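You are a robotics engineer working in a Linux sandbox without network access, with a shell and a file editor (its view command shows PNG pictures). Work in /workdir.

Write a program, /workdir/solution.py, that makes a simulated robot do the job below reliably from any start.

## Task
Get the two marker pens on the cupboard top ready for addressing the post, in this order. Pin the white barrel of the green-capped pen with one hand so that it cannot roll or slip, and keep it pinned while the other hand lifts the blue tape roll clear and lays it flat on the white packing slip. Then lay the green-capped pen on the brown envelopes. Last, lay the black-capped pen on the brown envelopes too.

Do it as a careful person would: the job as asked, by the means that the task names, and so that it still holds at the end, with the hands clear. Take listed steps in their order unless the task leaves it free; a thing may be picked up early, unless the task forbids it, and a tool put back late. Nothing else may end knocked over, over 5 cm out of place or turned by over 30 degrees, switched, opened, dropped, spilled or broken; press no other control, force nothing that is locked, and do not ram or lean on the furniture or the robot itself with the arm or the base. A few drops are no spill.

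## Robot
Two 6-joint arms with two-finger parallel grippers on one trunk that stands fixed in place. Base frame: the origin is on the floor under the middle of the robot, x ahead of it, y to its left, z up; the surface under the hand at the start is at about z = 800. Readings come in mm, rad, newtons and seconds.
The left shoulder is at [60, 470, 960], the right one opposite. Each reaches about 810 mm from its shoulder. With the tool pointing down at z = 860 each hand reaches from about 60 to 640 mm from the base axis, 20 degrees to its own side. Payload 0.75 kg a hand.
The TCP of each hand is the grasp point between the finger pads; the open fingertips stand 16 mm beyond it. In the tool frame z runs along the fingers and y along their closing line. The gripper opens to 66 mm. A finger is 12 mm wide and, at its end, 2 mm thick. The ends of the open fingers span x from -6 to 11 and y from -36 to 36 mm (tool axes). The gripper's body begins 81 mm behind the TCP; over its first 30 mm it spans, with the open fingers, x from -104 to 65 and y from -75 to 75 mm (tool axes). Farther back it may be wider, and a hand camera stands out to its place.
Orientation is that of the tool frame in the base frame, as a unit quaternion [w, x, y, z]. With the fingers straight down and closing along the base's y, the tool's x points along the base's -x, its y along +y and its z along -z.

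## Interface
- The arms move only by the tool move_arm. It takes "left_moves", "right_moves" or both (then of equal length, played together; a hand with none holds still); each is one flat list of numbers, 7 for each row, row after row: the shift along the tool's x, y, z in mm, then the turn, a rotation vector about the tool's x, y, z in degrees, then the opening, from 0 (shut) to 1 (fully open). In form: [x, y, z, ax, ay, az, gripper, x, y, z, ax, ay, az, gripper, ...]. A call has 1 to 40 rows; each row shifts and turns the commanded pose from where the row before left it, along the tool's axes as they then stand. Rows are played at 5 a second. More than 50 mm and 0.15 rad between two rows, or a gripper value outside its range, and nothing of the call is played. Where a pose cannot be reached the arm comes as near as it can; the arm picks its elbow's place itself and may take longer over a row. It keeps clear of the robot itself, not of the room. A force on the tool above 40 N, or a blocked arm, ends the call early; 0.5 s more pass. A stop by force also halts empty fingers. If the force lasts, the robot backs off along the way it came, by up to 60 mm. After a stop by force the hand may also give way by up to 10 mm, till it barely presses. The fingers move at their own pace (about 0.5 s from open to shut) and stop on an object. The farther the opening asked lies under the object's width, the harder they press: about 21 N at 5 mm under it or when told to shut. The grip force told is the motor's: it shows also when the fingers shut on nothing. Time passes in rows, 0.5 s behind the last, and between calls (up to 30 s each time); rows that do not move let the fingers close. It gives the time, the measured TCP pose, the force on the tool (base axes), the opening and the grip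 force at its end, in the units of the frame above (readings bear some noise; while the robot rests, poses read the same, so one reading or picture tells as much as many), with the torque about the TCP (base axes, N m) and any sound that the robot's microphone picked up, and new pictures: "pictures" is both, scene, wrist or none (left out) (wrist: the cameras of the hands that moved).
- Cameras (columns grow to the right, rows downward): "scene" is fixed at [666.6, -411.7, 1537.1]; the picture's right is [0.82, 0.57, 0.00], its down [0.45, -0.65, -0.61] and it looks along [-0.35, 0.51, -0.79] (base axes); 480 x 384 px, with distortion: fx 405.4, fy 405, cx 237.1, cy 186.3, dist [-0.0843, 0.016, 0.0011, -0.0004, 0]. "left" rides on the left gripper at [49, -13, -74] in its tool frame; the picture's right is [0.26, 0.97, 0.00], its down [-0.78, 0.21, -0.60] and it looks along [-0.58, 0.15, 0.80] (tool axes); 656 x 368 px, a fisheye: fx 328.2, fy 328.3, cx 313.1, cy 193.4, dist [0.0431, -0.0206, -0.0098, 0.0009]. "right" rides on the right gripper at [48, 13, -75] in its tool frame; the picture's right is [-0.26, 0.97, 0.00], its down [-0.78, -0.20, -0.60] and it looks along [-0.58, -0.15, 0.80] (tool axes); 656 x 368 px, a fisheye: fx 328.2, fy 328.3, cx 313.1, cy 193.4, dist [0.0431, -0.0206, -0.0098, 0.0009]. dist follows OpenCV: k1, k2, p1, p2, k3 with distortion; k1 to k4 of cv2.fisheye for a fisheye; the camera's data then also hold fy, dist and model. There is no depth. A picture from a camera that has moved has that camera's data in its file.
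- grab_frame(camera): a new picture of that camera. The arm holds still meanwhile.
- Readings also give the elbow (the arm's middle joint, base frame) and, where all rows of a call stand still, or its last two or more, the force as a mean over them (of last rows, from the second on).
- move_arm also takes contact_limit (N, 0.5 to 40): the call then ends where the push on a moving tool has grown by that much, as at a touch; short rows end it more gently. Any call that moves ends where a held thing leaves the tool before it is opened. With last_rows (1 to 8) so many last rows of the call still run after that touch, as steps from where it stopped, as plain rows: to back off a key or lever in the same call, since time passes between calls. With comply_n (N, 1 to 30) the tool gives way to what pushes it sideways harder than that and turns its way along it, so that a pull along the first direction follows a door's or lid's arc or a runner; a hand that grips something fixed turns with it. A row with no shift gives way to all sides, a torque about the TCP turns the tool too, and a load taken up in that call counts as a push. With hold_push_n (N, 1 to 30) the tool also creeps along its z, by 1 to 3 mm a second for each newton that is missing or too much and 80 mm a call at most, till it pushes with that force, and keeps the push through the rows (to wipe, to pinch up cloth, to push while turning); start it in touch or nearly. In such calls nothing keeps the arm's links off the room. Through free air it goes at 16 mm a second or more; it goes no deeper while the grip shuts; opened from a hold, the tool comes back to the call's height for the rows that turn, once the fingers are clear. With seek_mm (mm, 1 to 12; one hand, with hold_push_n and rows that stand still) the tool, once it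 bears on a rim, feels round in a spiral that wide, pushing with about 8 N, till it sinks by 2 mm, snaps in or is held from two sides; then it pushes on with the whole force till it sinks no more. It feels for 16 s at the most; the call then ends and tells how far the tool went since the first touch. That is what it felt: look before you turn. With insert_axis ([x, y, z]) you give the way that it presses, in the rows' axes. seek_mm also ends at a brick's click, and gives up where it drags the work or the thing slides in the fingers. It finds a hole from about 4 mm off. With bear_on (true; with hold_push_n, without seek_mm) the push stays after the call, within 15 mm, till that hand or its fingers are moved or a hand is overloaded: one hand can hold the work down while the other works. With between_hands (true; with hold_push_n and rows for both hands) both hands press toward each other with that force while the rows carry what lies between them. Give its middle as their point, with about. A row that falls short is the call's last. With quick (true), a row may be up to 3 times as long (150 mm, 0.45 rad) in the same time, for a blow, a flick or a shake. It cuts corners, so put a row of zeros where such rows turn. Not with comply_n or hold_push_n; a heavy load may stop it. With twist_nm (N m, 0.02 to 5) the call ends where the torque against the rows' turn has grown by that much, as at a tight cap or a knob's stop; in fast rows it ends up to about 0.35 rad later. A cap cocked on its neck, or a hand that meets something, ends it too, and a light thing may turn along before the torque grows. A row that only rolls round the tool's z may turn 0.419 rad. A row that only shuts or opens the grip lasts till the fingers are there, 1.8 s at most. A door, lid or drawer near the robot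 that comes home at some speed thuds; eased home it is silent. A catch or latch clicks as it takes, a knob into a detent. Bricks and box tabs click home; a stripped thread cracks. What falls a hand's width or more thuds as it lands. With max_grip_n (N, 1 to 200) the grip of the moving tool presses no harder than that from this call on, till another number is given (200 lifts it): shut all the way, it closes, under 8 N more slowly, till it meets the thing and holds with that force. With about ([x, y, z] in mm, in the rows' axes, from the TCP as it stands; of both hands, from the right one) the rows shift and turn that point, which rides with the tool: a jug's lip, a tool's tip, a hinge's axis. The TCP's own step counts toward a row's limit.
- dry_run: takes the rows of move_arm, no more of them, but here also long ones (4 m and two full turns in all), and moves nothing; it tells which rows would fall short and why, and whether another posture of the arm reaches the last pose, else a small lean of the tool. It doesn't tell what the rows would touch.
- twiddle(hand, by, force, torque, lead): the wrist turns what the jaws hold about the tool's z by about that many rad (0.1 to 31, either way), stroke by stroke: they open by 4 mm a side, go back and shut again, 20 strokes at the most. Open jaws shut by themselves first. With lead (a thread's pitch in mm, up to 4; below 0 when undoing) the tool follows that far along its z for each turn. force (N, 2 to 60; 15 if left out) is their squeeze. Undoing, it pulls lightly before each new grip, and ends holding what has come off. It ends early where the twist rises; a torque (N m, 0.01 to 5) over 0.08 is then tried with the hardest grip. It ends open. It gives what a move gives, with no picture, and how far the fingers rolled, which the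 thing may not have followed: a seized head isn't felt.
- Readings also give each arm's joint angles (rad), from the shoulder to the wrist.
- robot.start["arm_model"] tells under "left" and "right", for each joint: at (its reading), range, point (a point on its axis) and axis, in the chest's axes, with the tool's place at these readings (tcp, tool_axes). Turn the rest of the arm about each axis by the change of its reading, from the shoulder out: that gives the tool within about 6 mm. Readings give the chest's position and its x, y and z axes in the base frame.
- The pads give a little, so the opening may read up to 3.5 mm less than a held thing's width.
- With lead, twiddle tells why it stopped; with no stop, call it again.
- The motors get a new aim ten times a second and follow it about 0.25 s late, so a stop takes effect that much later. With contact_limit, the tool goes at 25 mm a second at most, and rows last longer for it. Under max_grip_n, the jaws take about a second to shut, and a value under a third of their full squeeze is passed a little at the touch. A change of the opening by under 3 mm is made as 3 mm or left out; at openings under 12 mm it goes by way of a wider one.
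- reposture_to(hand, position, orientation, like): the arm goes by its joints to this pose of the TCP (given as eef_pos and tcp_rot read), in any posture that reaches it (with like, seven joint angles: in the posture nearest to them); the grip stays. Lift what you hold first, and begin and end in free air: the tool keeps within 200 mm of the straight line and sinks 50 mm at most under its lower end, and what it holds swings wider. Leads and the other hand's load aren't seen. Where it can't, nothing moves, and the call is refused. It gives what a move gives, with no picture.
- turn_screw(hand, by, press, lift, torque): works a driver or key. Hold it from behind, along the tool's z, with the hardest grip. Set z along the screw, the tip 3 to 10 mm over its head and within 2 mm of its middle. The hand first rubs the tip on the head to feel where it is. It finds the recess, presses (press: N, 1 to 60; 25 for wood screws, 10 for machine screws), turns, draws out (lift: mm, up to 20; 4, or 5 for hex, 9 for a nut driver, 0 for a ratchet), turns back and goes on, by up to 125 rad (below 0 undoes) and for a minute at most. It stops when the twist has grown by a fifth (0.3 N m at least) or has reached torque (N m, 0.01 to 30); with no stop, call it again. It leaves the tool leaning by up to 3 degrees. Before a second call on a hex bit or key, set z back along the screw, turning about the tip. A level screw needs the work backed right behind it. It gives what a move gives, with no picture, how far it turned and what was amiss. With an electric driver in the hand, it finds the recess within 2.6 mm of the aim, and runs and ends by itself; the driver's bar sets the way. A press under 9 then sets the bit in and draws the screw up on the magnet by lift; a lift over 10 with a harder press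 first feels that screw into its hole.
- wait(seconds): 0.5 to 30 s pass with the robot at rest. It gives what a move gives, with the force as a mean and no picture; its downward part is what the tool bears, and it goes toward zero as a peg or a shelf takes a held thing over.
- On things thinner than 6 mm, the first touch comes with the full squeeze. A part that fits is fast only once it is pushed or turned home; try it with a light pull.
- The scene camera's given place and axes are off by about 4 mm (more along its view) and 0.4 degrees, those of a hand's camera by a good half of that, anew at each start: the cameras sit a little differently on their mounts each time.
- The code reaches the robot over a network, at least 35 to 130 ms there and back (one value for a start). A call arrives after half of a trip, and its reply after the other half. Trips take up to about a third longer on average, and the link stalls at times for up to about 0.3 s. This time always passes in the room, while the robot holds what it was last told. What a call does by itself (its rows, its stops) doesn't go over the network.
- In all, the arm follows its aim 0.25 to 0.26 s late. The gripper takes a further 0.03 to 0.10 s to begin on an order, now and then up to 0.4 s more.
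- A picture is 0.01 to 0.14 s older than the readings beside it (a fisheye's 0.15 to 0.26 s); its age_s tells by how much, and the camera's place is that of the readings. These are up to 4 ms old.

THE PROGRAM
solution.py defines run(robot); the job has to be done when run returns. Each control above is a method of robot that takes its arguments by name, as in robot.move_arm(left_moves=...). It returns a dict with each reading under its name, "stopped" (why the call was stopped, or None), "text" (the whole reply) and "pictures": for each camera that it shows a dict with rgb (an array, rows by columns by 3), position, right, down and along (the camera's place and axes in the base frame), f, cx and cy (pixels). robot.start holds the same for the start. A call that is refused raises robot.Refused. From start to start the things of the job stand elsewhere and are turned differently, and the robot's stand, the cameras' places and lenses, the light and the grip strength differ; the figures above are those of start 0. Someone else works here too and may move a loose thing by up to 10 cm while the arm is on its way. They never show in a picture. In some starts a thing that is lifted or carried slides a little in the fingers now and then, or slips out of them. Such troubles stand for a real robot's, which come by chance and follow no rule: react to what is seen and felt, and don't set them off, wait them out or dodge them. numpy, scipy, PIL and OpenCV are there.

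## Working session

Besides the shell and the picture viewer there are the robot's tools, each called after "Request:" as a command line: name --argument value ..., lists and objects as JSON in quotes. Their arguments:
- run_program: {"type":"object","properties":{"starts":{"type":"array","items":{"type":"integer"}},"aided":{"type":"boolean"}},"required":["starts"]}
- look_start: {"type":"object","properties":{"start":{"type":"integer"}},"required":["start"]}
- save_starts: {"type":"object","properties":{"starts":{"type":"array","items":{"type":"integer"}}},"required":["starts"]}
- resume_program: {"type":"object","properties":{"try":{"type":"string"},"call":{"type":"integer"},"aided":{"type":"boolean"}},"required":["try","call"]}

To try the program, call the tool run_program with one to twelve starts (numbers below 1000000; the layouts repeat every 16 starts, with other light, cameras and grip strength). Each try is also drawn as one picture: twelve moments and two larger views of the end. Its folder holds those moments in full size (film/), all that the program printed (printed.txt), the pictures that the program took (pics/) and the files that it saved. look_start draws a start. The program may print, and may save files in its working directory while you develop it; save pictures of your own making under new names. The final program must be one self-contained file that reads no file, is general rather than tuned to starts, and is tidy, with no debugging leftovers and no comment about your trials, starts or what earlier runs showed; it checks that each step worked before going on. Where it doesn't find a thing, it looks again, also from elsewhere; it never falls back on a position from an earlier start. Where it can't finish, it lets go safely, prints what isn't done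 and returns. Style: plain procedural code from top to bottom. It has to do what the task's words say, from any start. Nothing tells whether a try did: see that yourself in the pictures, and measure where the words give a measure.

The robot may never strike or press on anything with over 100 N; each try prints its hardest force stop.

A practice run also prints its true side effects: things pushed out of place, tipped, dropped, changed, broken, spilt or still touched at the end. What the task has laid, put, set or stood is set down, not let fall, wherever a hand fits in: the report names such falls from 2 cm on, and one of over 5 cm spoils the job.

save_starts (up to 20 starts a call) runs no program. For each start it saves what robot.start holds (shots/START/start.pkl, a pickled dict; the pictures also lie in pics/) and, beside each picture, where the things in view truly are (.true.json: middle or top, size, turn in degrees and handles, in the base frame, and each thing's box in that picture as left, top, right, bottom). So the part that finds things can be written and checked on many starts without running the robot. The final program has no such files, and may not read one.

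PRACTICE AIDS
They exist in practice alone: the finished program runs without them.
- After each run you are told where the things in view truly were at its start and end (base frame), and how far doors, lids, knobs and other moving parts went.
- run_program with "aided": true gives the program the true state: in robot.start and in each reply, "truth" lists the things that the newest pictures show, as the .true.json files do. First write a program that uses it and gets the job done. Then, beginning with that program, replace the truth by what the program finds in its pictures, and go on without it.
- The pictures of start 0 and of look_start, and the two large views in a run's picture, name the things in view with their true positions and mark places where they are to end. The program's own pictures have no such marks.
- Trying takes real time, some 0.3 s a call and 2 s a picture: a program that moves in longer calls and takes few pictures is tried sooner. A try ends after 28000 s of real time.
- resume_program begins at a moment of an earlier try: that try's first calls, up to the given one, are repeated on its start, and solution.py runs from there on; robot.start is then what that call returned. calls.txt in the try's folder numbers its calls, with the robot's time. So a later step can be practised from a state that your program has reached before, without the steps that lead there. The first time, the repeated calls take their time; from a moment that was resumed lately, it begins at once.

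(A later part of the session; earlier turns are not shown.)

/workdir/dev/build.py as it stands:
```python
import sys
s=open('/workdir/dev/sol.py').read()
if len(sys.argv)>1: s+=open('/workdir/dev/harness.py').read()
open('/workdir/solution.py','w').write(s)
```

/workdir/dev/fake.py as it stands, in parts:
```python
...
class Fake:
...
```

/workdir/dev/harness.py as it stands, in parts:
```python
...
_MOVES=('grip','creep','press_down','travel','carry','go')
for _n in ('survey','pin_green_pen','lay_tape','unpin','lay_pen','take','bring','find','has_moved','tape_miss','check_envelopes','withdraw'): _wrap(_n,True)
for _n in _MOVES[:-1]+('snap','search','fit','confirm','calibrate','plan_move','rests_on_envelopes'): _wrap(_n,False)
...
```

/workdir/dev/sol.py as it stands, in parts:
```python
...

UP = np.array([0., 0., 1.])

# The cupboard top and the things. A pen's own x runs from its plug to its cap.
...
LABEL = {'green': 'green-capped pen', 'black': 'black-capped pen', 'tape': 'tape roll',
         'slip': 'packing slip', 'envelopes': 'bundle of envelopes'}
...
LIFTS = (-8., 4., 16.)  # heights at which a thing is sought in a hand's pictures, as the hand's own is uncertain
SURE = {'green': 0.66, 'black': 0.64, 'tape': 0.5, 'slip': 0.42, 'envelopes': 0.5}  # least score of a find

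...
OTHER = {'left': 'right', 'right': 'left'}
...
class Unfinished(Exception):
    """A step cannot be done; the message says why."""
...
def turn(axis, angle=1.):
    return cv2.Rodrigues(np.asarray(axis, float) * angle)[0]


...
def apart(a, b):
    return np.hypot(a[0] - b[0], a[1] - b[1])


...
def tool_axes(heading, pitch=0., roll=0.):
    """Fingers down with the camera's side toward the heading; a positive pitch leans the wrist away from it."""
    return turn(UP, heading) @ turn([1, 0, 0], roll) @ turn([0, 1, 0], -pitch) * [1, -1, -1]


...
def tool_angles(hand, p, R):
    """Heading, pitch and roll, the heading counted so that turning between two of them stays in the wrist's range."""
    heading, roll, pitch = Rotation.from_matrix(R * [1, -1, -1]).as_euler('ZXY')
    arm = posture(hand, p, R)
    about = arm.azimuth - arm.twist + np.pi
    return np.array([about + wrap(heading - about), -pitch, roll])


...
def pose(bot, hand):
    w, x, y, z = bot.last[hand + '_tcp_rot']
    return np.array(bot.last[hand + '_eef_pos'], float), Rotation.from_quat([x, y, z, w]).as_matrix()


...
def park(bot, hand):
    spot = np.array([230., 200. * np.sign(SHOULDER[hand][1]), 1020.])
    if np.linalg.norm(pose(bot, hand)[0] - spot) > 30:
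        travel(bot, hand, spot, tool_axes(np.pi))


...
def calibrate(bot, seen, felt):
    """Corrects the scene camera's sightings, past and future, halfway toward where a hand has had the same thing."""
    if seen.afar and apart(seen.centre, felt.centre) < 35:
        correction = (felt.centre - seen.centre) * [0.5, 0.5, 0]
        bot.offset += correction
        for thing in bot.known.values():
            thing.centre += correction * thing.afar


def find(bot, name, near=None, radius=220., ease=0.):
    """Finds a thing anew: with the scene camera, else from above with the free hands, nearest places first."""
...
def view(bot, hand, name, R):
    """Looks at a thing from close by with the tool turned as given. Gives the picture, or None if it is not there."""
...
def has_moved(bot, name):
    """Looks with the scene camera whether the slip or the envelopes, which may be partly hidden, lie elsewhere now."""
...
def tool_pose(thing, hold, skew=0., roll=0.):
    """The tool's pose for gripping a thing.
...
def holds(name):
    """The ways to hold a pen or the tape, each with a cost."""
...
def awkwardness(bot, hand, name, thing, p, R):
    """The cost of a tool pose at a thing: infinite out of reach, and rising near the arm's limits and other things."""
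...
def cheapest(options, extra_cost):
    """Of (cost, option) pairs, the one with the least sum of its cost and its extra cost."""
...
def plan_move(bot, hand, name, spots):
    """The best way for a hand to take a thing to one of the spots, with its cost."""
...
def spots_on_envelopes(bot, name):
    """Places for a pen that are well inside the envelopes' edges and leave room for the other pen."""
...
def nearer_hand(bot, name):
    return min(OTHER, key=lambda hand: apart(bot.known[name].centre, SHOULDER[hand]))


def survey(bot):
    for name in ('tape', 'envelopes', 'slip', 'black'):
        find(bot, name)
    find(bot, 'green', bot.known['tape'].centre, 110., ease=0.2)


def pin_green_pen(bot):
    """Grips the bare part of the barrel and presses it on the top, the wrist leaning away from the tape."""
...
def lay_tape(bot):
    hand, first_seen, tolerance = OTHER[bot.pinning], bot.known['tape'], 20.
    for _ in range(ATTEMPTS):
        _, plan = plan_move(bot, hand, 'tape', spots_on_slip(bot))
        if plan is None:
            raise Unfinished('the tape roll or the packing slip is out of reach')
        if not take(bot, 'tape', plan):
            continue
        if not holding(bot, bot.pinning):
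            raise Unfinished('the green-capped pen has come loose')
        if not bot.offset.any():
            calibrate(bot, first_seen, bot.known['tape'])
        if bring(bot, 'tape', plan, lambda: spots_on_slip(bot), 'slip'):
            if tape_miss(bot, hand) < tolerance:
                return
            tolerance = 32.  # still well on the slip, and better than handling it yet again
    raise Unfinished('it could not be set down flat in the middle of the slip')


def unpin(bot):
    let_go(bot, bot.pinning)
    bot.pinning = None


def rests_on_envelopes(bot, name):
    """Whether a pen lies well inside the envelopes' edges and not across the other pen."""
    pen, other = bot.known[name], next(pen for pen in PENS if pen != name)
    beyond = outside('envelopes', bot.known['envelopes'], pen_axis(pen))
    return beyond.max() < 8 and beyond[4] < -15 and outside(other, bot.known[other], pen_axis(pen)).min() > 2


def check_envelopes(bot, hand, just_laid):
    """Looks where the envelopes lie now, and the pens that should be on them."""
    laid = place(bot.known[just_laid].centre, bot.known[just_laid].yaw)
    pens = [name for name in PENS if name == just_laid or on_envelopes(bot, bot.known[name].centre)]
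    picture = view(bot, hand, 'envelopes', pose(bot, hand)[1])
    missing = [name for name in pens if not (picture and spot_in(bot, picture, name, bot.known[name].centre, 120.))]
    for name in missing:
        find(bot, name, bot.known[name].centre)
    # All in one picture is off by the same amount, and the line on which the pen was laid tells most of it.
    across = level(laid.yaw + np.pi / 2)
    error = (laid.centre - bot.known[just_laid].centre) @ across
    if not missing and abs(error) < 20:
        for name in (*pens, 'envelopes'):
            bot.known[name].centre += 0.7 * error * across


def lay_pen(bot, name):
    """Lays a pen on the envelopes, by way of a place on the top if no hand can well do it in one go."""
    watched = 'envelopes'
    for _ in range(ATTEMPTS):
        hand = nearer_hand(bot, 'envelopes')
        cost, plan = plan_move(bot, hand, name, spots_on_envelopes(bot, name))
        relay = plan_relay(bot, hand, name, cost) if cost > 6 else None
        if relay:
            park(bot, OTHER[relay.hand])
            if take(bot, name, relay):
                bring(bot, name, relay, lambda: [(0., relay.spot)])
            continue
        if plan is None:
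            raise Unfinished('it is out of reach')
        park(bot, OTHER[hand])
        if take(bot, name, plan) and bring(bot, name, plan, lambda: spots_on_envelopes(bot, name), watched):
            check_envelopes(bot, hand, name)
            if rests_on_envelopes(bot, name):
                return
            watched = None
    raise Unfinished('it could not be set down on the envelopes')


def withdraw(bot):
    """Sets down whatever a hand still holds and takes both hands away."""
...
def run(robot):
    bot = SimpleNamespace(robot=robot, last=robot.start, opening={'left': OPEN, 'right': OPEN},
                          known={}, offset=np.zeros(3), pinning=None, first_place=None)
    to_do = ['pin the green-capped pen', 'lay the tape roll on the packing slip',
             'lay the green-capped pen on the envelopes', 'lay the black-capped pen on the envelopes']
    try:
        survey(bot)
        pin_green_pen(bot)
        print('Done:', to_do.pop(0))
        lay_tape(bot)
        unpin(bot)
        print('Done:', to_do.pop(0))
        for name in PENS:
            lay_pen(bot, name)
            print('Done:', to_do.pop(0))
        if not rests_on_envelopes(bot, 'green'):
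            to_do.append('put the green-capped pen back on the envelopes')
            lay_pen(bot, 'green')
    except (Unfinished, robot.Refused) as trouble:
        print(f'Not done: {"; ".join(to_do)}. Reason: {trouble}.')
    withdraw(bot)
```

View /workdir/dev/v.png

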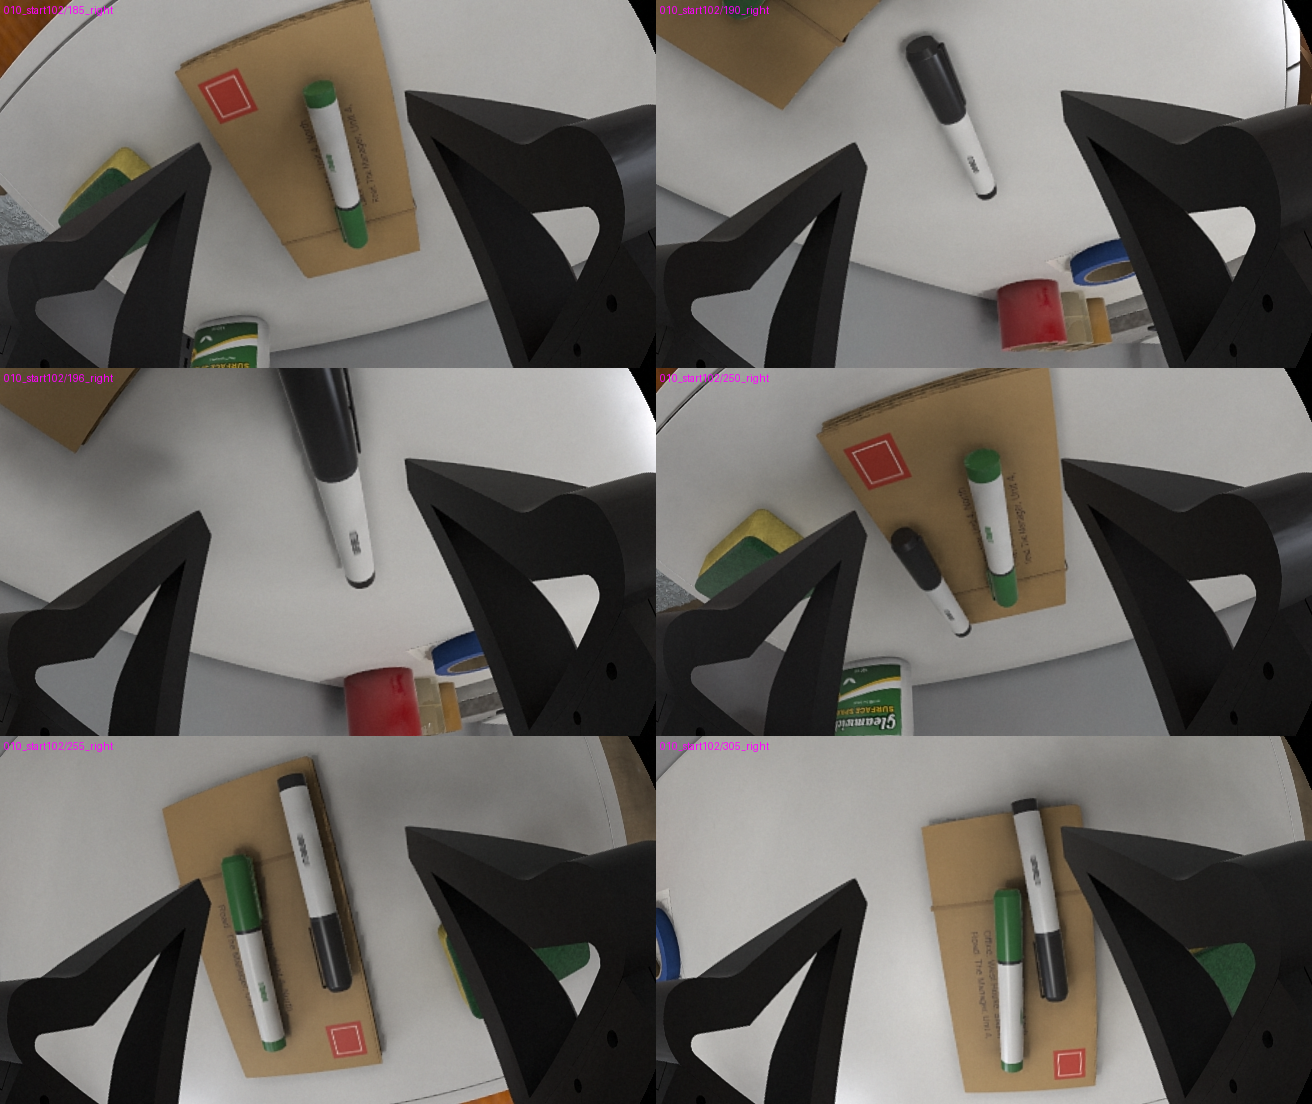

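```bash
cd /workdir/dev; cp sol.py sol_v3.py; cat fake.py
```

```text
"""Kinematic stand-in: checks plans, twist, reach and clearance offline."""
import sys,time,pickle,copy
import numpy as np, sol as S
from cam import start
from tv import truths
from scipy.spatial.transform import Rotation as Rot
from multiprocessing import Pool
def hp(p,R):
    half = np.array([[2.5, 25, 16], [-10, 35, -15], [15, 35, -15], [65, 25, -72],[30, 75, -81], [-30, 75, -81], [-115, 32, -85], [-115, 32, -150]])
    return p + np.vstack([half, half * [1, -1, 1]]) @ R.T
class Fake:
    class Refused(Exception): pass
    def __init__(s,k,seed=None):
        st=start(k); T=truths(st); s.T={n:S.place(t['centre'],np.radians(t['yaw']) if n!='tape' else 0.) for n,t in T.items()}
        s.T['tape'].lean=S.turn([1,0,0],-.19)
        off=s.T['green'].centre-[400,39,809]; s.off=off
        s.clutter={'sponge':(off+[440,-300,0],52,832),'bottle':(off+[680,-340,0],45,1070),'stack':(off+[720,356,0],56,896),'stack2':(off+[720,468,0],56,896)}
        s.note=''
        if seed:
            rng=np.random.default_rng(seed); n=rng.choice(['black','black','slip','envelopes']); t=s.T[n]
            for _ in range(500):
                c=S.place(t.centre+rng.uniform(50,100)*S.level(rng.uniform(0,7)),t.yaw+rng.uniform(-.4,.4))
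                a,b,r=S.OUTLINE[n]; P=c.centre+np.array([[u,v,0] for u in np.linspace(-a-r,a+r,7) for v in np.linspace(-b-r,b+r,5)])@S.turn(S.UP,c.yaw).T
                if P[:,0].min()>305+off[0] and P[:,0].max()<770+off[0] and all(S.outside(m,o,P).min()>12 for m,o in s.T.items() if m!=n) and all(np.hypot(*(P-q)[:,:2].T).min()>r_+10 for q,r_,_ in s.clutter.values()):
                    s.T[n]=c; s.note=f'{n}->{c.centre[:2].round()} {np.degrees(c.yaw):.0f}'; break
        s.P={h:(np.array(st[h+'_eef_pos'],float),Rot.from_quat(np.roll(st[h+'_tcp_rot'],-1)).as_matrix()) for h in S.OTHER}
        s.w={'left':66,'right':66}; s.held={}; s.start=s.reply(); s.calls=0; s.worst={}; s.ev=[]
    def reply(s):
        r={'stopped':None}
        for h,(p,R) in s.P.items(): r.update({h+'_eef_pos':list(p),h+'_tcp_rot':np.roll(Rot.from_matrix(R).as_quat(),1),h+'_width':s.w[h],h+'_contact_force':[0,0,0]})
        return r
    def low(s,k,v):
        if v<s.worst.get(k,(1e9,))[0]: s.worst[k]=(round(float(v),2),s.calls)
    def move_arm(s,left_moves=None,right_moves=None,hold_push_n=None,**o):
        s.calls+=1; h='left' if left_moves else 'right'; rows=np.reshape(left_moves or right_moves,(-1,7)); p,R=s.P[h]
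        assert len(rows)<=40
        for r in rows:
            assert np.linalg.norm(r[:3])<=50 and np.radians(np.linalg.norm(r[3:6]))<=.15 and 0<=r[6]<=1,r
            p=p+R@r[:3]; R=R@S.turn(np.radians(r[3:6])); a=S.posture(h,p,R)
            s.low('twist',3.05-abs(a.twist)); s.low('bend',a.bend); s.low('swivel',3.14-abs(a.swivel)); s.low('reach',606-a.stretch); s.low('close',a.stretch)
            H=np.vstack([hp(p,R),p-200*R[:,2]])
            if h in s.held:
                n,d,M=s.held[h]; t=s.T[n]; t.centre=p+R@d; A=R@M
                if n!='tape': t.yaw=S.bearing(A[:,0]); H=np.vstack([H,t.centre+np.outer([-67,67],A[:,0])-9*S.UP])
                else: t.lean=A
            for k,(c,rad,top) in s.clutter.items(): s.low(k[:5],np.maximum(np.hypot(*(H-c)[:,:2].T)-rad,H[:,2]-top).min())
            s.low('wall',780+s.off[0]-H[:,0].max()); s.low('table',H[[3,4,5,6,11,12,13,14],2].min()-800)
            s.low('hands',S.hand_gap(p+S.HAND_POINTS@R.T,*s.P[S.OTHER[h]]))
            for k,t in s.T.items():
                if k!='slip' and not any(k==v[0] for v in s.held.values()):
                    B=H[[3,4,5,6,11,12,13,14]]; s.low('bulk',np.maximum(S.outside(k,t,B),B[:,2]-t.centre[2]-S.HEIGHT[k]/2).min())
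            w=r[6]*66
            if w==0 and h not in s.held:
                tip=p+R@S.TIPS
                for n in('green','black','tape'):
                    if (-20<S.outside(n,s.T[n],tip)<0 if n=='tape' else S.outside(n,s.T[n],tip)<0) and tip[2]<s.T[n].centre[2]+3:
                        t=s.T[n]; x=np.cross(S.UP,R[:,1]); y0=t.yaw
                        if n!='tape': u=(t.centre-tip)@S.level(t.yaw); t.yaw+=(S.bearing(x)-t.yaw+np.pi/2)%np.pi-np.pi/2; t.centre=np.array([*(tip+u*S.level(t.yaw))[:2],t.centre[2]])
                        s.held[h]=(n,R.T@(t.centre-p),R.T@t.lean@S.turn(S.UP,t.yaw)); ang=np.degrees(S.tool_angles(h,p,R))
                        s.ev.append(f'{n[0]}{h[0].upper()}(p{ang[1]:.0f} s{np.degrees(y0-t.yaw):.0f} r{ang[2]:.0f} o{np.linalg.norm((t.centre-tip)[:2]):.0f} d{a.stretch:.0f} t{a.twist:.1f}'); break
            elif w>0 and h in s.held:
                n=s.held.pop(h)[0]; e=s.T['envelopes']; s.ev[-1]+=f'>{a.twist:.1f}'+(f' m{-S.outside("envelopes",e,S.pen_axis(s.T[n])).max():.0f}' if n!='tape' and S.outside('envelopes',e,s.T[n].centre)<0 else '')+')'
            s.w[h]=15.7 if h in s.held else w
        if hold_push_n:
            if h in s.held:
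                n=s.held[h][0]; t=s.T[n]; dz=800+S.HEIGHT[n]/2+14*(S.outside('envelopes',s.T['envelopes'],t.centre)<0)-t.centre[2]; t.centre=t.centre+dz*S.UP
            else: H=hp(p,R); dz=800+14*(S.outside('envelopes',s.T['envelopes'],p)<0)-H[:,2].min()+5.5*abs(R[2,0])
            p=p+dz*S.UP
        s.P[h]=(p,R); return s.reply()
def seen(bot,n): S.note(bot,n,copy.deepcopy(bot.robot.T[n])); return True
S.snap=lambda bot,c:{'a':1}
S.sighting=lambda bot,pic,n,*a:(lambda t:(setattr(t,'score',.7),t)[1])(copy.deepcopy(bot.robot.T[n]))
S.confirm=lambda bot,h,n:seen(bot,n)
S.slip_under_tape=lambda bot,p:copy.deepcopy(bot.robot.T['slip'])
LIM=dict(twist=.15,bend=.25,swivel=1.3,reach=5,close=260,spong=10,bottl=30,stack=25,wall=25,table=25,hands=35,bulk=10)
def one(a):
    r=Fake(*a); out=[]; S.print=lambda *x:out.append(' '.join(x)); t0=time.time(); S.run(r)
    return f"{a} {r.note} n{r.calls} {time.time()-t0:.0f}s {' '.join(r.ev[2:] if a[1] and 'slip' not in r.note else r.ev)} {[o for o in out if not o.startswith('Done')] or ''} { {k:v for k,v in r.worst.items() if v[0]<LIM[k]} or ''}"
if __name__=='__main__':
    jobs=[(k,None) for k in range(16)] if len(sys.argv)<2 else [(k%16,k+1) for k in range(int(sys.argv[1]),int(sys.argv[2]))]
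    for l in Pool(2).imap(one,jobs): print(l,flush=True)
```

```bash
cd /workdir/dev; python - <<'EOF'
s=open('sol.py').read()
def rep(a,b):
    global s
    assert s.count(a)==1,a
    s=s.replace(a,b)
rep('''UP = np.array([0., 0., 1.])
''','''STEPS = ('pin the green-capped pen', 'lay the tape roll on the packing slip',
         'lay the green-capped pen on the envelopes', 'lay the black-capped pen on the envelopes')
UP = np.array([0., 0., 1.])
''')
rep('''    picture = view(bot, hand, 'envelopes', pose(bot, hand)[1])
''','''    heading, pitch, _ = tool_angles(hand, *pose(bot, hand))
    picture = view(bot, hand, 'envelopes', tool_axes(heading, max(pitch, 0.)))
''')
rep('''def rests_on_envelopes(bot, name):''','''def measure_envelopes(bot):
    """Places the envelopes halfway between where the scene camera and a hand's camera see them."""
    hand = nearer_hand(bot, 'envelopes')
    for side in OTHER:
        park(bot, side)
    has_moved(bot, 'envelopes')
    seen = bot.known['envelopes']
    if view(bot, hand, 'envelopes', tool_axes(np.pi)) and apart(seen.centre, bot.known['envelopes'].centre) < SAME:
        felt, bot.known['envelopes'] = bot.known['envelopes'], seen
        calibrate(bot, seen, felt)


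def rests_on_envelopes(bot, name):''')
rep('''apart(seen.centre, felt.centre) < 35:''','''apart(seen.centre, felt.centre) < SAME:''')
rep('''SURE = {''','''SAME = 35.  # two cameras' sightings of a thing differ by less than this unless it has moved
SURE = {''')
rep('''        if plan is None:
            raise Unfinished('it is out of reach')
        park(bot, OTHER[hand])
''','''        if plan is None:
            find(bot, name, bot.known[name].centre)
            continue
        park(bot, OTHER[hand])
''')
rep('''        if plan is None:
            raise Unfinished('the tape roll or the packing slip is out of reach')
''','''        if plan is None:
            for name in ('tape', 'slip'):
                find(bot, name, bot.known[name].centre)
            continue
''')
i=s.index("    to_do = ['pin")
s=s[:i]+'''    to_do = STEPS
    try:
        survey(bot)
        pin_green_pen(bot)
        to_do = STEPS[1:]
        lay_tape(bot)
        unpin(bot)
        to_do = STEPS[2:]
        measure_envelopes(bot)
        for _ in range(3):
            lay_pen(bot, 'green')
            to_do = STEPS[3:]
            lay_pen(bot, 'black')
            if rests_on_envelopes(bot, 'green'):
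                to_do = ()
                break
            print('The green-capped pen no longer lies well on the envelopes.')
            to_do = STEPS[2:]
    except (Unfinished, robot.Refused) as trouble:
        print(f'Stopped: {trouble}.')
    withdraw(bot)
    print('Not done: ' + '; '.join(to_do) + '.' if to_do else 'All done.')
'''
rep("raise Unfinished('it could not be set down flat in the middle of the slip')","raise Unfinished('the tape roll could not be reached or set down flat in the middle of the slip')")
rep("raise Unfinished('it could not be set down on the envelopes')","raise Unfinished(f'the {LABEL[name]} could not be reached or set down on the envelopes')")
open('sol.py','w').write(s)
EOF
sed -i "s/if not o.startswith('Done')/if not o.startswith('All done')/" fake.py
sed -i "s/'check_envelopes','withdraw'/'check_envelopes','measure_envelopes','withdraw'/" harness.py
time python fake.py
```

```text
(0, None)  n150 5s gR(p20 s0 r0 o34 d526 t2.3 tL(p-3 s0 r-11 o45 d440 t2.3>1.9)>2.3) gR(p20 s-0 r0 o2 d554 t2.4>0.7 m39) bR(p-39 s20 r6 o54 d585 t-1.3>1.8 m27)  
(1, None)  n194 7s gR(p30 s0 r0 o34 d570 t2.2 tL(p-5 s0 r-9 o45 d443 t2.2>1.7)>2.2) gR(p-30 s10 r0 o13 d579 t-0.7>1.2 m39) bL(p36 s-10 r6 o1 d583 t-2.0>-1.4) bR(p-20 s0 r0 o13 d570 t-0.2>1.0 m27)  {'table': (15.06, 124)}
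(2, None)  n186 6s gR(p20 s-0 r0 o34 d526 t2.3 tL(p-3 s0 r-11 o45 d440 t2.3>2.1)>2.3) gR(p-20 s0 r0 o2 d558 t-0.8>0.9 m39) bL(p29 s-10 r6 o14 d582 t-1.9>-2.2) bR(p10 s-0 r0 o1 d559 t2.2>0.6 m27)  
(3, None)  n191 4s gR(p20 s-0 r0 o34 d526 t2.3 tL(p-3 s0 r11 o45 d461 t-0.3>-0.2)>2.3) gR(p-20 s0 r0 o2 d558 t-0.8>0.9 m39) bL(p29 s0 r0 o2 d577 t2.3>2.1) bR(p10 s-0 r-0 o1 d548 t-1.7>-2.4 m27)  
(4, None)  n192 6s gR(p20 s0 r0 o34 d526 t2.3 tL(p-3 s0 r-11 o45 d440 t2.3>2.2)>2.3) gR(p-20 s0 r0 o2 d558 t-0.8>0.5 m39) bL(p29 s10 r-6 o1 d573 t1.8>1.8) bR(p-10 s0 r0 o1 d539 t1.0>0.2 m27)  
(5, None)  n144 2s gR(p20 s0 r0 o34 d489 t2.2 tL(p-3 s0 r-11 o45 d474 t2.2>2.3)>2.2) gR(p10 s-0 r0 o1 d544 t2.4>0.7 m39) bR(p29 s0 r0 o2 d570 t-2.6>-1.7 m27)  
(6, None)  n148 6s gR(p20 s0 r0 o34 d489 t2.2 tL(p-3 s0 r-11 o45 d474 t2.2>1.2)>2.2) gR(p-10 s-0 r0 o1 d547 t-0.7>0.8 m39) bR(p-20 s0 r6 o29 d547 t-0.5>1.0 m27)  
(7, None)  n148 6s gR(p20 s0 r0 o34 d526 t2.3 tL(p-3 s0 r-11 o45 d440 t2.3>1.2)>2.3) gR(p-20 s0 r0 o2 d558 t-0.8>1.0 m39) bR(p-30 s10 r0 o53 d571 t-0.4>1.4 m27)  
(8, None)  n187 5s gR(p20 s-0 r0 o34 d526 t2.3 tL(p-3 s0 r-11 o45 d440 t2.3>2.2)>2.3) gR(p-20 s0 r0 o2 d558 t-0.8>1.1 m39) bL(p36 s-10 r0 o28 d573 t2.5>1.8) bR(p10 s-0 r-0 o1 d548 t-1.7>-2.3 m27)  {'table': (15.88, 118)}
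(9, None)  n146 8s gR(p20 s0 r-0 o34 d465 t1.9 tL(p-3 s0 r-11 o45 d581 t2.1>2.3)>1.9) gR(p-20 s0 r0 o2 d488 t-1.2>0.4 m39) bR(p29 s-10 r6 o54 d584 t-2.2>-2.1 m26)  
(10, None)  n148 7s gR(p20 s0 r-0 o34 d465 t1.9 tL(p-3 s0 r-11 o45 d581 t2.1>1.9)>1.9) gR(p-20 s0 r0 o2 d488 t-1.2>0.3 m39) bR(p-39 s0 r6 o1 d577 t-0.7>1.5 m27)  
(11, None)  n189 11s gR(p20 s0 r0 o34 d489 t2.2 tL(p-3 s0 r-11 o45 d474 t2.2>2.2)>2.2) gR(p20 s0 r0 o2 d516 t2.2>2.3 m39) bL(p-30 s0 r0 o2 d533 t0.7>0.1) bR(p20 s0 r0 o2 d500 t1.6>2.2 m27)  
(12, None)  n191 27s gR(p20 s-0 r-0 o34 d526 t2.3 tL(p-3 s0 r11 o45 d462 t-0.3>-0.2)>2.3) gR(p20 s-0 r-0 o2 d554 t2.4>1.7 m32) bL(p29 s10 r0 o2 d572 t2.1>2.2) bR(p10 s0 r0 o14 d552 t1.1>1.9 m39)  
(13, None)  n194 7s gR(p20 s0 r0 o34 d526 t2.3 tL(p-3 s0 r11 o45 d462 t-0.3>0.1)>2.3) gR(p-20 s0 r0 o2 d558 t-0.8>0.9 m39) bL(p10 s0 r6 o1 d554 t-1.9>-2.2) bR(p-20 s0 r0 o2 d551 t-0.6>0.8 m27)  
(14, None)  n189 5s gR(p20 s-0 r0 o34 d526 t2.3 tL(p-3 s0 r-11 o45 d440 t2.3>2.0)>2.3) gR(p-20 s-0 r0 o2 d558 t-0.8>1.0 m39) bL(p36 s-0 r0 o2 d583 t2.6>1.6) bR(p10 s0 r0 o1 d565 t-2.1>-2.3 m27)  {'table': (15.88, 120)}
(15, None)  n192 7s gR(p30 s0 r0 o34 d570 t2.2 tL(p-5 s0 r-9 o45 d443 t2.2>1.4)>2.2) gR(p-30 s10 r0 o13 d579 t-0.7>1.2 m39) bL(p29 s10 r-6 o1 d576 t2.1>1.9) bR(p20 s0 r0 o2 d585 t-2.1>-2.2 m27)  
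real	1m1.340s
user	1m57.237s
sys	0m0.256s
```

```bash
cd /workdir/dev; time timeout 560 python fake.py 0 64 | cut -c1-330
```

```text
(0, 1) black->[671.  40.] 122 n194 5s gR(p20 s-0 r0 o2 d554 t2.4>0.7 m39) bL(p-46 s-10 r-6 o14 d582 t0.5>-1.8) bR(p10 s0 r0 o1 d565 t-2.1>-2.1 m27)  {'table': (20.02, 124)}
(1, 2) envelopes->[ 564. -136.] -19 n150 7s gR(p-30 s0 r0 o28 d578 t-0.9>1.4 m39) bR(p-39 s30 r6 o54 d586 t-0.5>1.6 m27)  
(2, 3) envelopes->[ 516. -104.] 18 n190 9s gR(p-20 s0 r0 o2 d558 t-0.8>0.5 m39) bL(p29 s-10 r6 o14 d582 t-1.9>-2.1) bR(p-20 s0 r0 o13 d556 t-1.0>0.5 m27)  
(3, 4) slip->[496. 258.] -50 n191 5s gR(p20 s-0 r0 o34 d526 t2.3 tL(p-3 s0 r-11 o45 d439 t2.3>2.2)>2.3) gR(p-20 s0 r0 o2 d558 t-0.8>0.9 m39) bL(p29 s0 r0 o2 d577 t2.3>2.1) bR(p10 s-0 r-0 o1 d548 t-1.7>-2.4 m27)  
(4, 5) slip->[415. 281.] 113 n192 6s gR(p20 s0 r0 o34 d526 t2.3 tL(p-3 s0 r11 o45 d462 t-0.3>-0.1)>2.3) gR(p-20 s0 r0 o2 d558 t-0.8>0.5 m39) bL(p29 s10 r-6 o1 d573 t1.8>1.8) bR(p-10 s0 r0 o1 d539 t1.0>0.2 m27)  
(5, 6) black->[527. -23.] -168 n144 2s gR(p10 s-0 r0 o1 d544 t2.4>0.7 m39) bR(p20 s0 r0 o13 d574 t-2.4>-1.9 m27)  
(6, 7) envelopes->[ 549. -199.] 154 n148 10s gR(p20 s0 r0 o2 d516 t2.2>-1.9 m39) bR(p-20 s-0 r0 o43 d543 t-0.6>1.3 m27)  
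(7, 8) slip->[507. 362.] 87 n148 6s gR(p20 s0 r0 o34 d526 t2.3 tL(p-3 s0 r-11 o45 d440 t2.3>2.2)>2.3) gR(p-20 s0 r0 o2 d558 t-0.8>1.0 m39) bR(p-30 s10 r0 o53 d571 t-0.4>1.4 m27)  
(8, 9) black->[570. -62.] 162 n146 5s gR(p-20 s0 r0 o2 d558 t-0.8>1.1 m39) bR(p20 s-10 r0 o53 d583 t-2.1>-2.0 m27)  
(9, 10) envelopes->[ 553. -319.] -185 n146 10s gR(p20 s0 r0 o2 d585 t-0.7>-2.6 m39) bR(p29 s-10 r6 o54 d584 t-2.2>-2.0 m27)  
(10, 11) black->[ 735. -121.] 31 n148 6s gR(p-20 s0 r0 o2 d488 t-1.2>0.3 m39) bR(p-39 s0 r0 o53 d574 t-0.2>1.7 m27)  
(11, 12) slip->[545. 346.] 52 n189 11s gR(p20 s0 r0 o34 d489 t2.2 tL(p-3 s0 r-11 o45 d474 t2.2>2.2)>2.2) gR(p20 s0 r0 o2 d516 t2.2>2.3 m39) bL(p29 s-0 r0 o2 d532 t-2.5>-2.3) bR(p20 s0 r0 o2 d525 t2.1>2.2 m27)  
(12, 13) envelopes->[ 633. -153.] 90 n191 23s gR(p29 s0 r0 o2 d529 t2.2>1.8 m28) bL(p29 s10 r0 o2 d572 t2.1>1.8) bR(p-20 s0 r0 o43 d496 t1.3>-1.2 m24)  {'bottl': (2.49, 187)}
(13, 14) black->[531.  36.] 93 n194 8s gR(p-20 s0 r0 o2 d558 t-0.8>0.9 m39) bL(p29 s-10 r6 o1 d546 t-2.2>-2.2) bR(p-20 s0 r0 o2 d565 t-1.0>0.8 m27)  
(14, 15) envelopes->[ 572. -160.] 179 n190 11s gR(p29 s-0 r0 o2 d529 t2.2>-2.2 m39) bL(p36 s-0 r0 o2 d583 t2.6>1.9) bR(p20 s0 r0 o2 d539 t-1.6>-2.4 m27)  {'table': (15.88, 121)}
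(15, 16) slip->[627. 445.] -108 n192 7s gR(p30 s0 r0 o34 d570 t2.2 tL(p-5 s0 r-9 o45 d443 t2.2>2.4)>2.2) gR(p-30 s10 r0 o13 d579 t-0.7>1.2 m39) bL(p29 s10 r-6 o1 d576 t2.1>1.9) bR(p20 s0 r0 o2 d585 t-2.1>-2.2 m27)  
(0, 17) slip->[499. 255.] -2 n150 5s gR(p20 s0 r0 o34 d526 t2.3 tL(p-3 s0 r-11 o45 d440 t2.3>2.2)>2.3) gR(p20 s-0 r0 o2 d554 t2.4>0.7 m39) bR(p-39 s20 r6 o54 d585 t-1.3>1.8 m27)  
(1, 18) envelopes->[599. -95.] 19 n194 15s gR(p-39 s10 r0 o2 d565 t-0.8>0.6 m39) bL(p36 s-10 r6 o1 d583 t-2.0>-1.8) bR(p-39 s0 r0 o2 d489 t-1.3>0.8 m26)  {'table': (15.06, 124)}
(2, 19) slip->[443. 319.] -69 n186 6s gR(p20 s-0 r0 o34 d526 t2.3 tL(p-3 s0 r11 o45 d462 t-0.3>-0.0)>2.3) gR(p-20 s0 r0 o2 d558 t-0.8>0.9 m39) bL(p29 s-20 r6 o1 d573 t-2.1>-2.3) bR(p10 s-0 r0 o1 d559 t2.2>0.6 m27)  
(3, 20) envelopes->[ 504. -110.] 4 n191 5s gR(p-20 s0 r0 o2 d558 t-0.8>0.8 m39) bL(p29 s0 r0 o2 d577 t2.3>1.7) bR(p20 s0 r0 o2 d545 t-1.9>-2.3 m27)  
(4, 21) black->[611.  27.] -169 n192 6s gR(p-20 s0 r0 o2 d558 t-0.8>0.5 m39) bL(p36 s10 r-6 o29 d586 t2.0>1.6) bR(p-10 s0 r0 o1 d539 t1.0>0.2 m27)  {'table': (15.06, 122)}
(5, 22) envelopes->[ 500. -210.] 173 n146 2s gR(p-20 s0 r0 o2 d519 t-0.9>1.0 m39) bR(p29 s0 r0 o2 d570 t-2.6>-1.9 m27)  
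(6, 23) black->[595.  20.] -134 n148 4s gR(p-10 s-0 r0 o1 d547 t-0.7>0.8 m39) bR(p-39 s0 r0 o53 d540 t-0.2>1.9 m27)  
(7, 24) black->[574.  12.] -96 n148 6s gR(p-20 s0 r0 o2 d558 t-0.8>1.0 m39) bR(p-39 s10 r6 o1 d584 t-0.9>1.8 m28)  
(8, 25) slip->[536. 266.] 40 n187 5s gR(p20 s-0 r0 o34 d526 t2.3 tL(p-3 s0 r-11 o45 d440 t2.3>2.3)>2.3) gR(p-20 s0 r0 o2 d558 t-0.8>1.1 m39) bL(p36 s-10 r0 o28 d573 t2.5>1.8) bR(p10 s0 r-0 o1 d548 t-1.7>-2.3 m27)  {'table': (15.88, 118)}
(9, 26) envelopes->[ 555. -263.] -159 n146 15s gR(p-30 s0 r0 o13 d460 t-1.5>0.2 m39) bR(p-30 s-20 r-6 o44 d583 t0.7>-0.6 m27)  
(10, 27) black->[722. -84.] 43 n148 6s gR(p-20 s0 r0 o2 d488 t-1.2>0.3 m39) bR(p-39 s0 r6 o54 d581 t-0.4>1.7 m27)  
(11, 28) slip->[578. 177.] 46 n189 11s gR(p20 s0 r0 o34 d489 t2.2 tL(p-3 s0 r-11 o45 d474 t2.2>1.0)>2.2) gR(p20 s0 r0 o2 d516 t2.2>2.3 m39) bL(p29 s0 r0 o2 d532 t-2.5>-2.3) bR(p20 s0 r0 o2 d525 t2.1>2.2 m27)  
(12, 29) envelopes->[613. -92.] 96 n191 25s gR(p29 s0 r0 o2 d529 t2.2>1.8 m28) bL(p29 s10 r0 o2 d572 t2.1>1.8) bR(p-30 s0 r0 o43 d480 t1.6>-1.4 m24)  
(13, 30) black->[574. 146.] 80 n194 9s gR(p-20 s0 r0 o2 d558 t-0.8>0.9 m39) bL(p20 s-10 r6 o1 d555 t-1.9>-2.0) bR(p-20 s0 r0 o2 d551 t-0.6>0.8 m27)  
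(14, 31) slip->[552. 235.] -150 n189 6s gR(p20 s-0 r0 o34 d526 t2.3 tL(p-3 s0 r-11 o45 d440 t2.3>1.9)>2.3) gR(p-20 s-0 r0 o2 d558 t-0.8>1.0 m39) bL(p36 s-0 r0 o2 d583 t2.6>1.6) bR(p10 s0 r0 o1 d565 t-2.1>-2.3 m27)  {'table': (15.88, 120)}
(15, 32) envelopes->[583. -58.] 21 n146 8s gR(p-39 s10 r0 o2 d565 t-0.8>0.6 m39) bR(p-46 s-10 r-6 o54 d583 t0.8>1.4 m27)  {'table': (20.02, 117)}
(0, 33) envelopes->[ 479. -166.] 8 n194 7s gR(p-20 s0 r0 o2 d558 t-0.8>0.7 m39) bL(p-46 s-20 r-6 o29 d586 t0.6>-1.7) bR(p10 s0 r0 o1 d548 t-1.8>-2.5 m27)  {'table': (20.02, 124)}
(1, 34) black->[590. 148.] -84 n194 8s gR(p-30 s10 r0 o13 d579 t-0.7>1.2 m39) bL(p29 s-0 r6 o1 d547 t-1.8>-1.5) bR(p-20 s0 r0 o13 d571 t-0.2>1.0 m27)  
(2, 35) black->[674. 118.] -78 n186 7s gR(p-20 s0 r0 o2 d558 t-0.8>0.9 m39) bL(p36 s-20 r6 o14 d580 t-2.3>-1.9) bR(p10 s-0 r0 o1 d559 t2.2>0.6 m27)  {'table': (15.06, 116)}
(3, 36) black->[643.  50.] -11 n191 5s gR(p-20 s0 r0 o2 d558 t-0.8>0.9 m39) bL(p36 s0 r0 o28 d580 t2.4>1.8) bR(p10 s-0 r0 o1 d548 t-1.7>-2.4 m27)  {'table': (15.88, 122)}
(4, 37) black->[665. 144.] -141 n192 7s gR(p-20 s0 r0 o2 d558 t-0.8>0.5 m39) bL(p36 s30 r-6 o1 d579 t2.1>1.6) bR(p-10 s0 r0 o1 d539 t1.0>0.2 m27)  {'table': (15.06, 122)}
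(5, 38) black->[677. -33.] -147 n142 4s gR(p10 s-0 r0 o1 d544 t2.4>0.7 m39) bR(p-39 s0 r0 o53 d570 t0.1>2.0 m27)  
(6, 39) envelopes->[ 543. -241.] 161 n148 10s gR(p20 s0 r0 o2 d516 t2.2>-2.1 m39) bR(p-20 s0 r0 o43 d543 t-0.6>1.2 m27)  
(7, 40) slip->[536. 225.] 85 n148 6s gR(p20 s0 r0 o34 d526 t2.3 tL(p-3 s0 r-11 o45 d440 t2.3>2.2)>2.3) gR(p-20 s0 r0 o2 d558 t-0.8>1.0 m39) bR(p-30 s10 r0 o53 d571 t-0.4>1.4 m27)  
(8, 41) slip->[589. 284.] 61 n187 5s gR(p20 s-0 r0 o34 d526 t2.3 tL(p-3 s0 r-11 o45 d440 t2.3>2.3)>2.3) gR(p-20 s0 r0 o2 d558 t-0.8>1.1 m39) bL(p36 s-10 r0 o28 d573 t2.5>1.8) bR(p10 s-0 r-0 o1 d548 t-1.7>-2.3 m27)  {'table': (15.88, 118)}
(9, 42) black->[ 616. -169.] -34 n183 13s gR(p-20 s0 r0 o2 d488 t-1.2>0.4 m39) bR(p29 s-10 r0 o2 d575 t-1.9>-1.5) bR(p-20 s-0 r0 o2 d478 t1.4>0.2 m27)  
(10, 43) slip->[605. 223.] 123 n148 8s gR(p20 s0 r-0 o34 d465 t1.9 tL(p20 s0 r-11 o45 d543 t2.0>2.6)>1.9) gR(p-20 s0 r0 o2 d488 t-1.2>0.3 m39) bR(p-39 s0 r6 o1 d577 t-0.7>1.5 m27)  
(11, 44) slip->[461. 271.] 89 n189 12s gR(p20 s0 r0 o34 d489 t2.2 tL(p-3 s0 r-11 o45 d474 t2.2>2.2)>2.2) gR(p20 s0 r0 o2 d516 t2.2>2.3 m39) bL(p29 s0 r0 o2 d532 t-2.5>-2.3) bR(p20 s0 r0 o2 d525 t2.1>2.2 m27)  
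(12, 45) envelopes->[ 602. -162.] 115 n159 72s gR(p29 s0 r0 o2 d529 t2.2>-1.2 m28) ['Stopped: the black-capped pen could not be reached or set down on the envelopes.', 'Not done: lay the black-capped pen on the envelopes.'] 
(13, 46) slip->[484. 431.] 41 n194 8s gR(p20 s0 r0 o34 d526 t2.3 tL(p-3 s0 r-11 o45 d440 t2.3>2.3)>2.3) gR(p-20 s0 r0 o2 d558 t-0.8>0.9 m39) bL(p10 s0 r6 o1 d554 t-1.9>-2.2) bR(p-20 s0 r0 o2 d551 t-0.6>0.8 m27)  
(14, 47) black->[625.  45.] -12 n189 5s gR(p-20 s-0 r0 o2 d558 t-0.8>1.0 m39) bL(p36 s-0 r0 o13 d582 t2.4>1.5) bR(p10 s0 r0 o1 d565 t-2.1>-2.3 m27)  {'table': (15.88, 120)}
(15, 48) black->[681.  64.] 19 n192 7s gR(p-30 s10 r0 o13 d579 t-0.7>1.2 m39) bL(p-46 s20 r6 o44 d587 t-1.2>-1.8) bR(p20 s0 r0 o2 d585 t-2.1>-2.2 m27)  {'table': (20.02, 122)}
(0, 49) black->[701. -35.] 114 n161 23s gR(p20 s-0 r0 o2 d554 t2.4>0.7 m39) ['Stopped: the black-capped pen could not be reached or set down on the envelopes.', 'Not done: lay the black-capped pen on the envelopes.'] 
(1, 50) envelopes->[ 589. -103.] -22 n275 61s gR(p-39 s10 r0 o2 d565 t-0.8>1.4 m30) ['Stopped: the black-capped pen could not be reached or set down on the envelopes.', 'Not done: lay the black-capped pen on the envelopes.'] 
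(2, 51) black->[590. 163.] -111 n186 6s gR(p-20 s0 r0 o2 d558 t-0.8>0.9 m39) bL(p29 s20 r-6 o1 d584 t1.4>1.8) bR(p10 s0 r0 o1 d536 t-2.1>-2.3 m27)  
(3, 52) envelopes->[ 524. -128.] -2 n191 6s gR(p-30 s0 r0 o2 d530 t-1.0>1.1 m39) bL(p29 s0 r0 o2 d577 t2.3>1.7) bR(p20 s0 r0 o2 d545 t-1.9>-2.2 m27)  
(4, 53) envelopes->[536. -82.] 36 n192 20s gR(p-30 s0 r0 o2 d530 t-1.0>0.2 m39) bL(p29 s10 r-6 o1 d573 t1.8>1.7) bR(p-20 s0 r-0 o43 d528 t1.3>0.0 m27)  
(5, 54) black->[648. -19.] -158 n144 4s gR(p10 s-0 r0 o1 d544 t2.4>0.7 m39) bR(p36 s10 r0 o53 d579 t-2.3>-1.2 m27)  {'table': (15.88, 115)}
(6, 55) envelopes->[ 526. -239.] 169 n148 8s gR(p-0 s-0 r0 o0 d576 t-0.6>-2.5 m39) bR(p-20 s0 r6 o29 d547 t-0.5>1.0 m27)  
(7, 56) black->[591.  88.] -101 n148 7s gR(p-20 s0 r0 o2 d558 t-0.8>1.0 m39) bR(p-46 s20 r6 o44 d582 t-0.5>2.0 m27)  {'table': (20.02, 119)}
(8, 57) black->[668. -33.] 142 n187 5s gR(p-20 s0 r0 o2 d558 t-0.8>1.1 m39) bL(p-46 s-0 r0 o52 d583 t-0.1>-1.8) bR(p10 s0 r0 o1 d548 t-1.7>-2.3 m27)  {'table': (20.13, 118)}
(9, 58) slip->[451. 245.] -33 n146 9s gR(p20 s0 r-0 o34 d465 t1.9 tL(p-3 s0 r-11 o45 d581 t2.1>2.1)>1.9) gR(p-20 s0 r0 o2 d488 t-1.2>0.4 m39) bR(p29 s-10 r6 o54 d584 t-2.2>-2.1 m26)  
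(10, 59) envelopes->[ 544. -260.] -178 n148 11s gR(p10 s-0 r0 o1 d560 t-0.7>-2.7 m39) bR(p-30 s0 r6 o29 d575 t-0.6>0.9 m27)  
(11, 60) black->[582.  79.] -41 n189 18s gR(p20 s0 r0 o2 d516 t2.2>2.3 m39) bL(p29 s-20 r0 o2 d553 t2.7>2.1) bR(p-20 s0 r0 o2 d528 t1.5>-0.9 m27)  
(12, 61) black->[656. 170.] -136 n192 28s gR(p20 s-0 r-0 o2 d554 t2.4>1.7 m32) bL(p36 s20 r-6 o1 d579 t1.8>2.0) bR(p10 s0 r0 o14 d553 t1.1>1.9 m39)  {'table': (15.06, 122)}
(13, 62) black->[577.  39.] 66 n150 6s gR(p-20 s0 r0 o2 d558 t-0.8>0.9 m39) bR(p-30 s10 r6 o54 d570 t-0.3>1.3 m27)  
(14, 63) black->[589.  88.] -24 n189 5s gR(p-20 s-0 r0 o2 d558 t-0.8>1.0 m39) bL(p29 s-10 r0 o2 d558 t2.5>1.7) bR(p10 s0 r0 o1 d565 t-2.1>-2.3 m27)  
(15, 64) slip->[610. 472.] -122 n192 7s gR(p30 s0 r0 o34 d570 t2.2 tL(p-5 s0 r-9 o45 d443 t2.2>2.4)>2.2) gR(p-30 s10 r0 o13 d579 t-0.7>1.2 m39) bL(p29 s10 r-6 o1 d576 t2.1>1.9) bR(p20 s0 r0 o2 d585 t-2.1>-2.2 m27)  
real	5m37.519s
user	10m58.987s
sys	0m0.368s
```

```bash
cd /workdir/dev; cat > t3.py <<'EOF'
import fake, sol as S, numpy as np, itertools, time
from types import SimpleNamespace as NS
for a in [(12,45),(1,50),(12,None)]:
    r=fake.Fake(*a); T=r.T; print(a,{k:(v.centre.round().tolist(),round(np.degrees(v.yaw))) for k,v in T.items()})
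    T['tape'].centre=T['slip'].centre+12*S.UP
    bot=NS(known=T,pinning=None,first_place=T['green'].centre.copy())
    c,p=S.plan_move(bot,'right','green',S.spots_on_envelopes(bot,'green'))
    e=T['envelopes']; print('green',c,(p.spot.centre-e.centre)@S.turn(S.UP,e.yaw),np.degrees(p.spot.yaw-e.yaw),np.degrees(p.hold.pitch),p.hold.offset)
    T['green']=p.spot
    sp=S.spots_on_envelopes(bot,'black'); print(len(sp))
    for hand in ('right','left'):
      res=[]
      for hc,h in S.holds('black'):
        c,s=S.cheapest(sp,lambda spot:S.awkwardness(bot,hand,'black',spot,*S.tool_pose(spot,h,0.,spot.roll)))
        if s: res.append((round(hc+c,1),round(np.degrees(h.pitch)),h.offset,round(np.degrees(h.turn)),((s.centre-e.centre)@S.turn(S.UP,e.yaw)).round()[:2].tolist(),round(np.degrees(s.yaw-e.yaw))))
      print(hand,sorted(res)[:5])
EOF
python t3.py
```

```text
(12, 45) {'green': ([400.0, 39.0, 809.0], 90), 'black': ([601.0, 124.0, 809.0], -159), 'tape': ([401.0, 98.0, 822.0], 0), 'slip': ([415.0, 260.0, 800.0], 153), 'envelopes': ([602.0, -162.0, 807.0], 115)}
green 6.268278247709859 [-1.94537556e-14  1.80000000e+01  1.60000000e+01] 187.99999999999997 29.000000000000004 0.0
240
right []
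left []
(1, 50) {'green': ([450.0, 89.0, 809.0], 90), 'black': ([602.0, 55.0, 809.0], -91), 'tape': ([451.0, 148.0, 822.0], 0), 'slip': ([557.0, 381.0, 800.0], 127), 'envelopes': ([589.0, -103.0, 807.0], -22)}
green 6.05939923683324 [-1.22031522e-14 -1.80000000e+01  1.60000000e+01] 8.0 -39.0 0.0
240
right [(np.float64(8.6), 20, -55.0, 0, [-15.0, 30.0], 0), (np.float64(8.6), 20, 55.0, 180, [-15.0, 30.0], 180), (np.float64(8.6), 29, -30.0, 0, [-15.0, 24.0], 8), (np.float64(8.6), 29, 30.0, 180, [-15.0, 24.0], 188), (np.float64(8.8), 29, -55.0, 0, [-15.0, 30.0], 0)]
left [(np.float64(10.5), 36, -45.0, 0, [-15.0, 30.0], 0), (np.float64(10.5), 36, 45.0, 180, [-15.0, 30.0], 180), (np.float64(10.6), -46, -55.0, 180, [-0.0, 30.0], 0), (np.float64(10.6), -46, -45.0, 180, [-15.0, 30.0], 0), (np.float64(10.6), -46, 45.0, 0, [-15.0, 30.0], 180)]
(12, None) {'green': ([400.0, 39.0, 809.0], 90), 'black': ([601.0, 124.0, 809.0], -159), 'tape': ([401.0, 98.0, 822.0], 0), 'slip': ([415.0, 260.0, 800.0], 153), 'envelopes': ([557.0, -100.0, 807.0], 101)}
green 3.742555090594326 [5.69076592e-15 2.40000000e+01 1.60000000e+01] 0.0 20.0 0.0
366
right [(np.float64(8.8), 10, -30.0, 0, [-0.0, -24.0], 0), (np.float64(8.8), 10, 30.0, 180, [-0.0, -24.0], 180), (np.float64(9.0), 20, 0.0, 0, [-0.0, -24.0], 0), (np.float64(9.0), 20, 0.0, 180, [-0.0, -24.0], 180), (np.float64(9.1), 10, -15.0, 0, [-15.0, -24.0], 0)]
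left [(np.float64(11.3), -39, -55.0, 180, [15.0, -24.0], 180), (np.float64(11.3), -39, 55.0, 0, [15.0, -24.0], 0), (np.float64(11.9), -46, -45.0, 180, [15.0, -30.0], 180), (np.float64(11.9), -46, 45.0, 0, [15.0, -30.0], 0), (np.float64(12.0), -46, -55.0, 180, [15.0, -24.0], 180)]
```

```bash
cd /workdir/dev; python build.py debug
```

```text
(no output)
```

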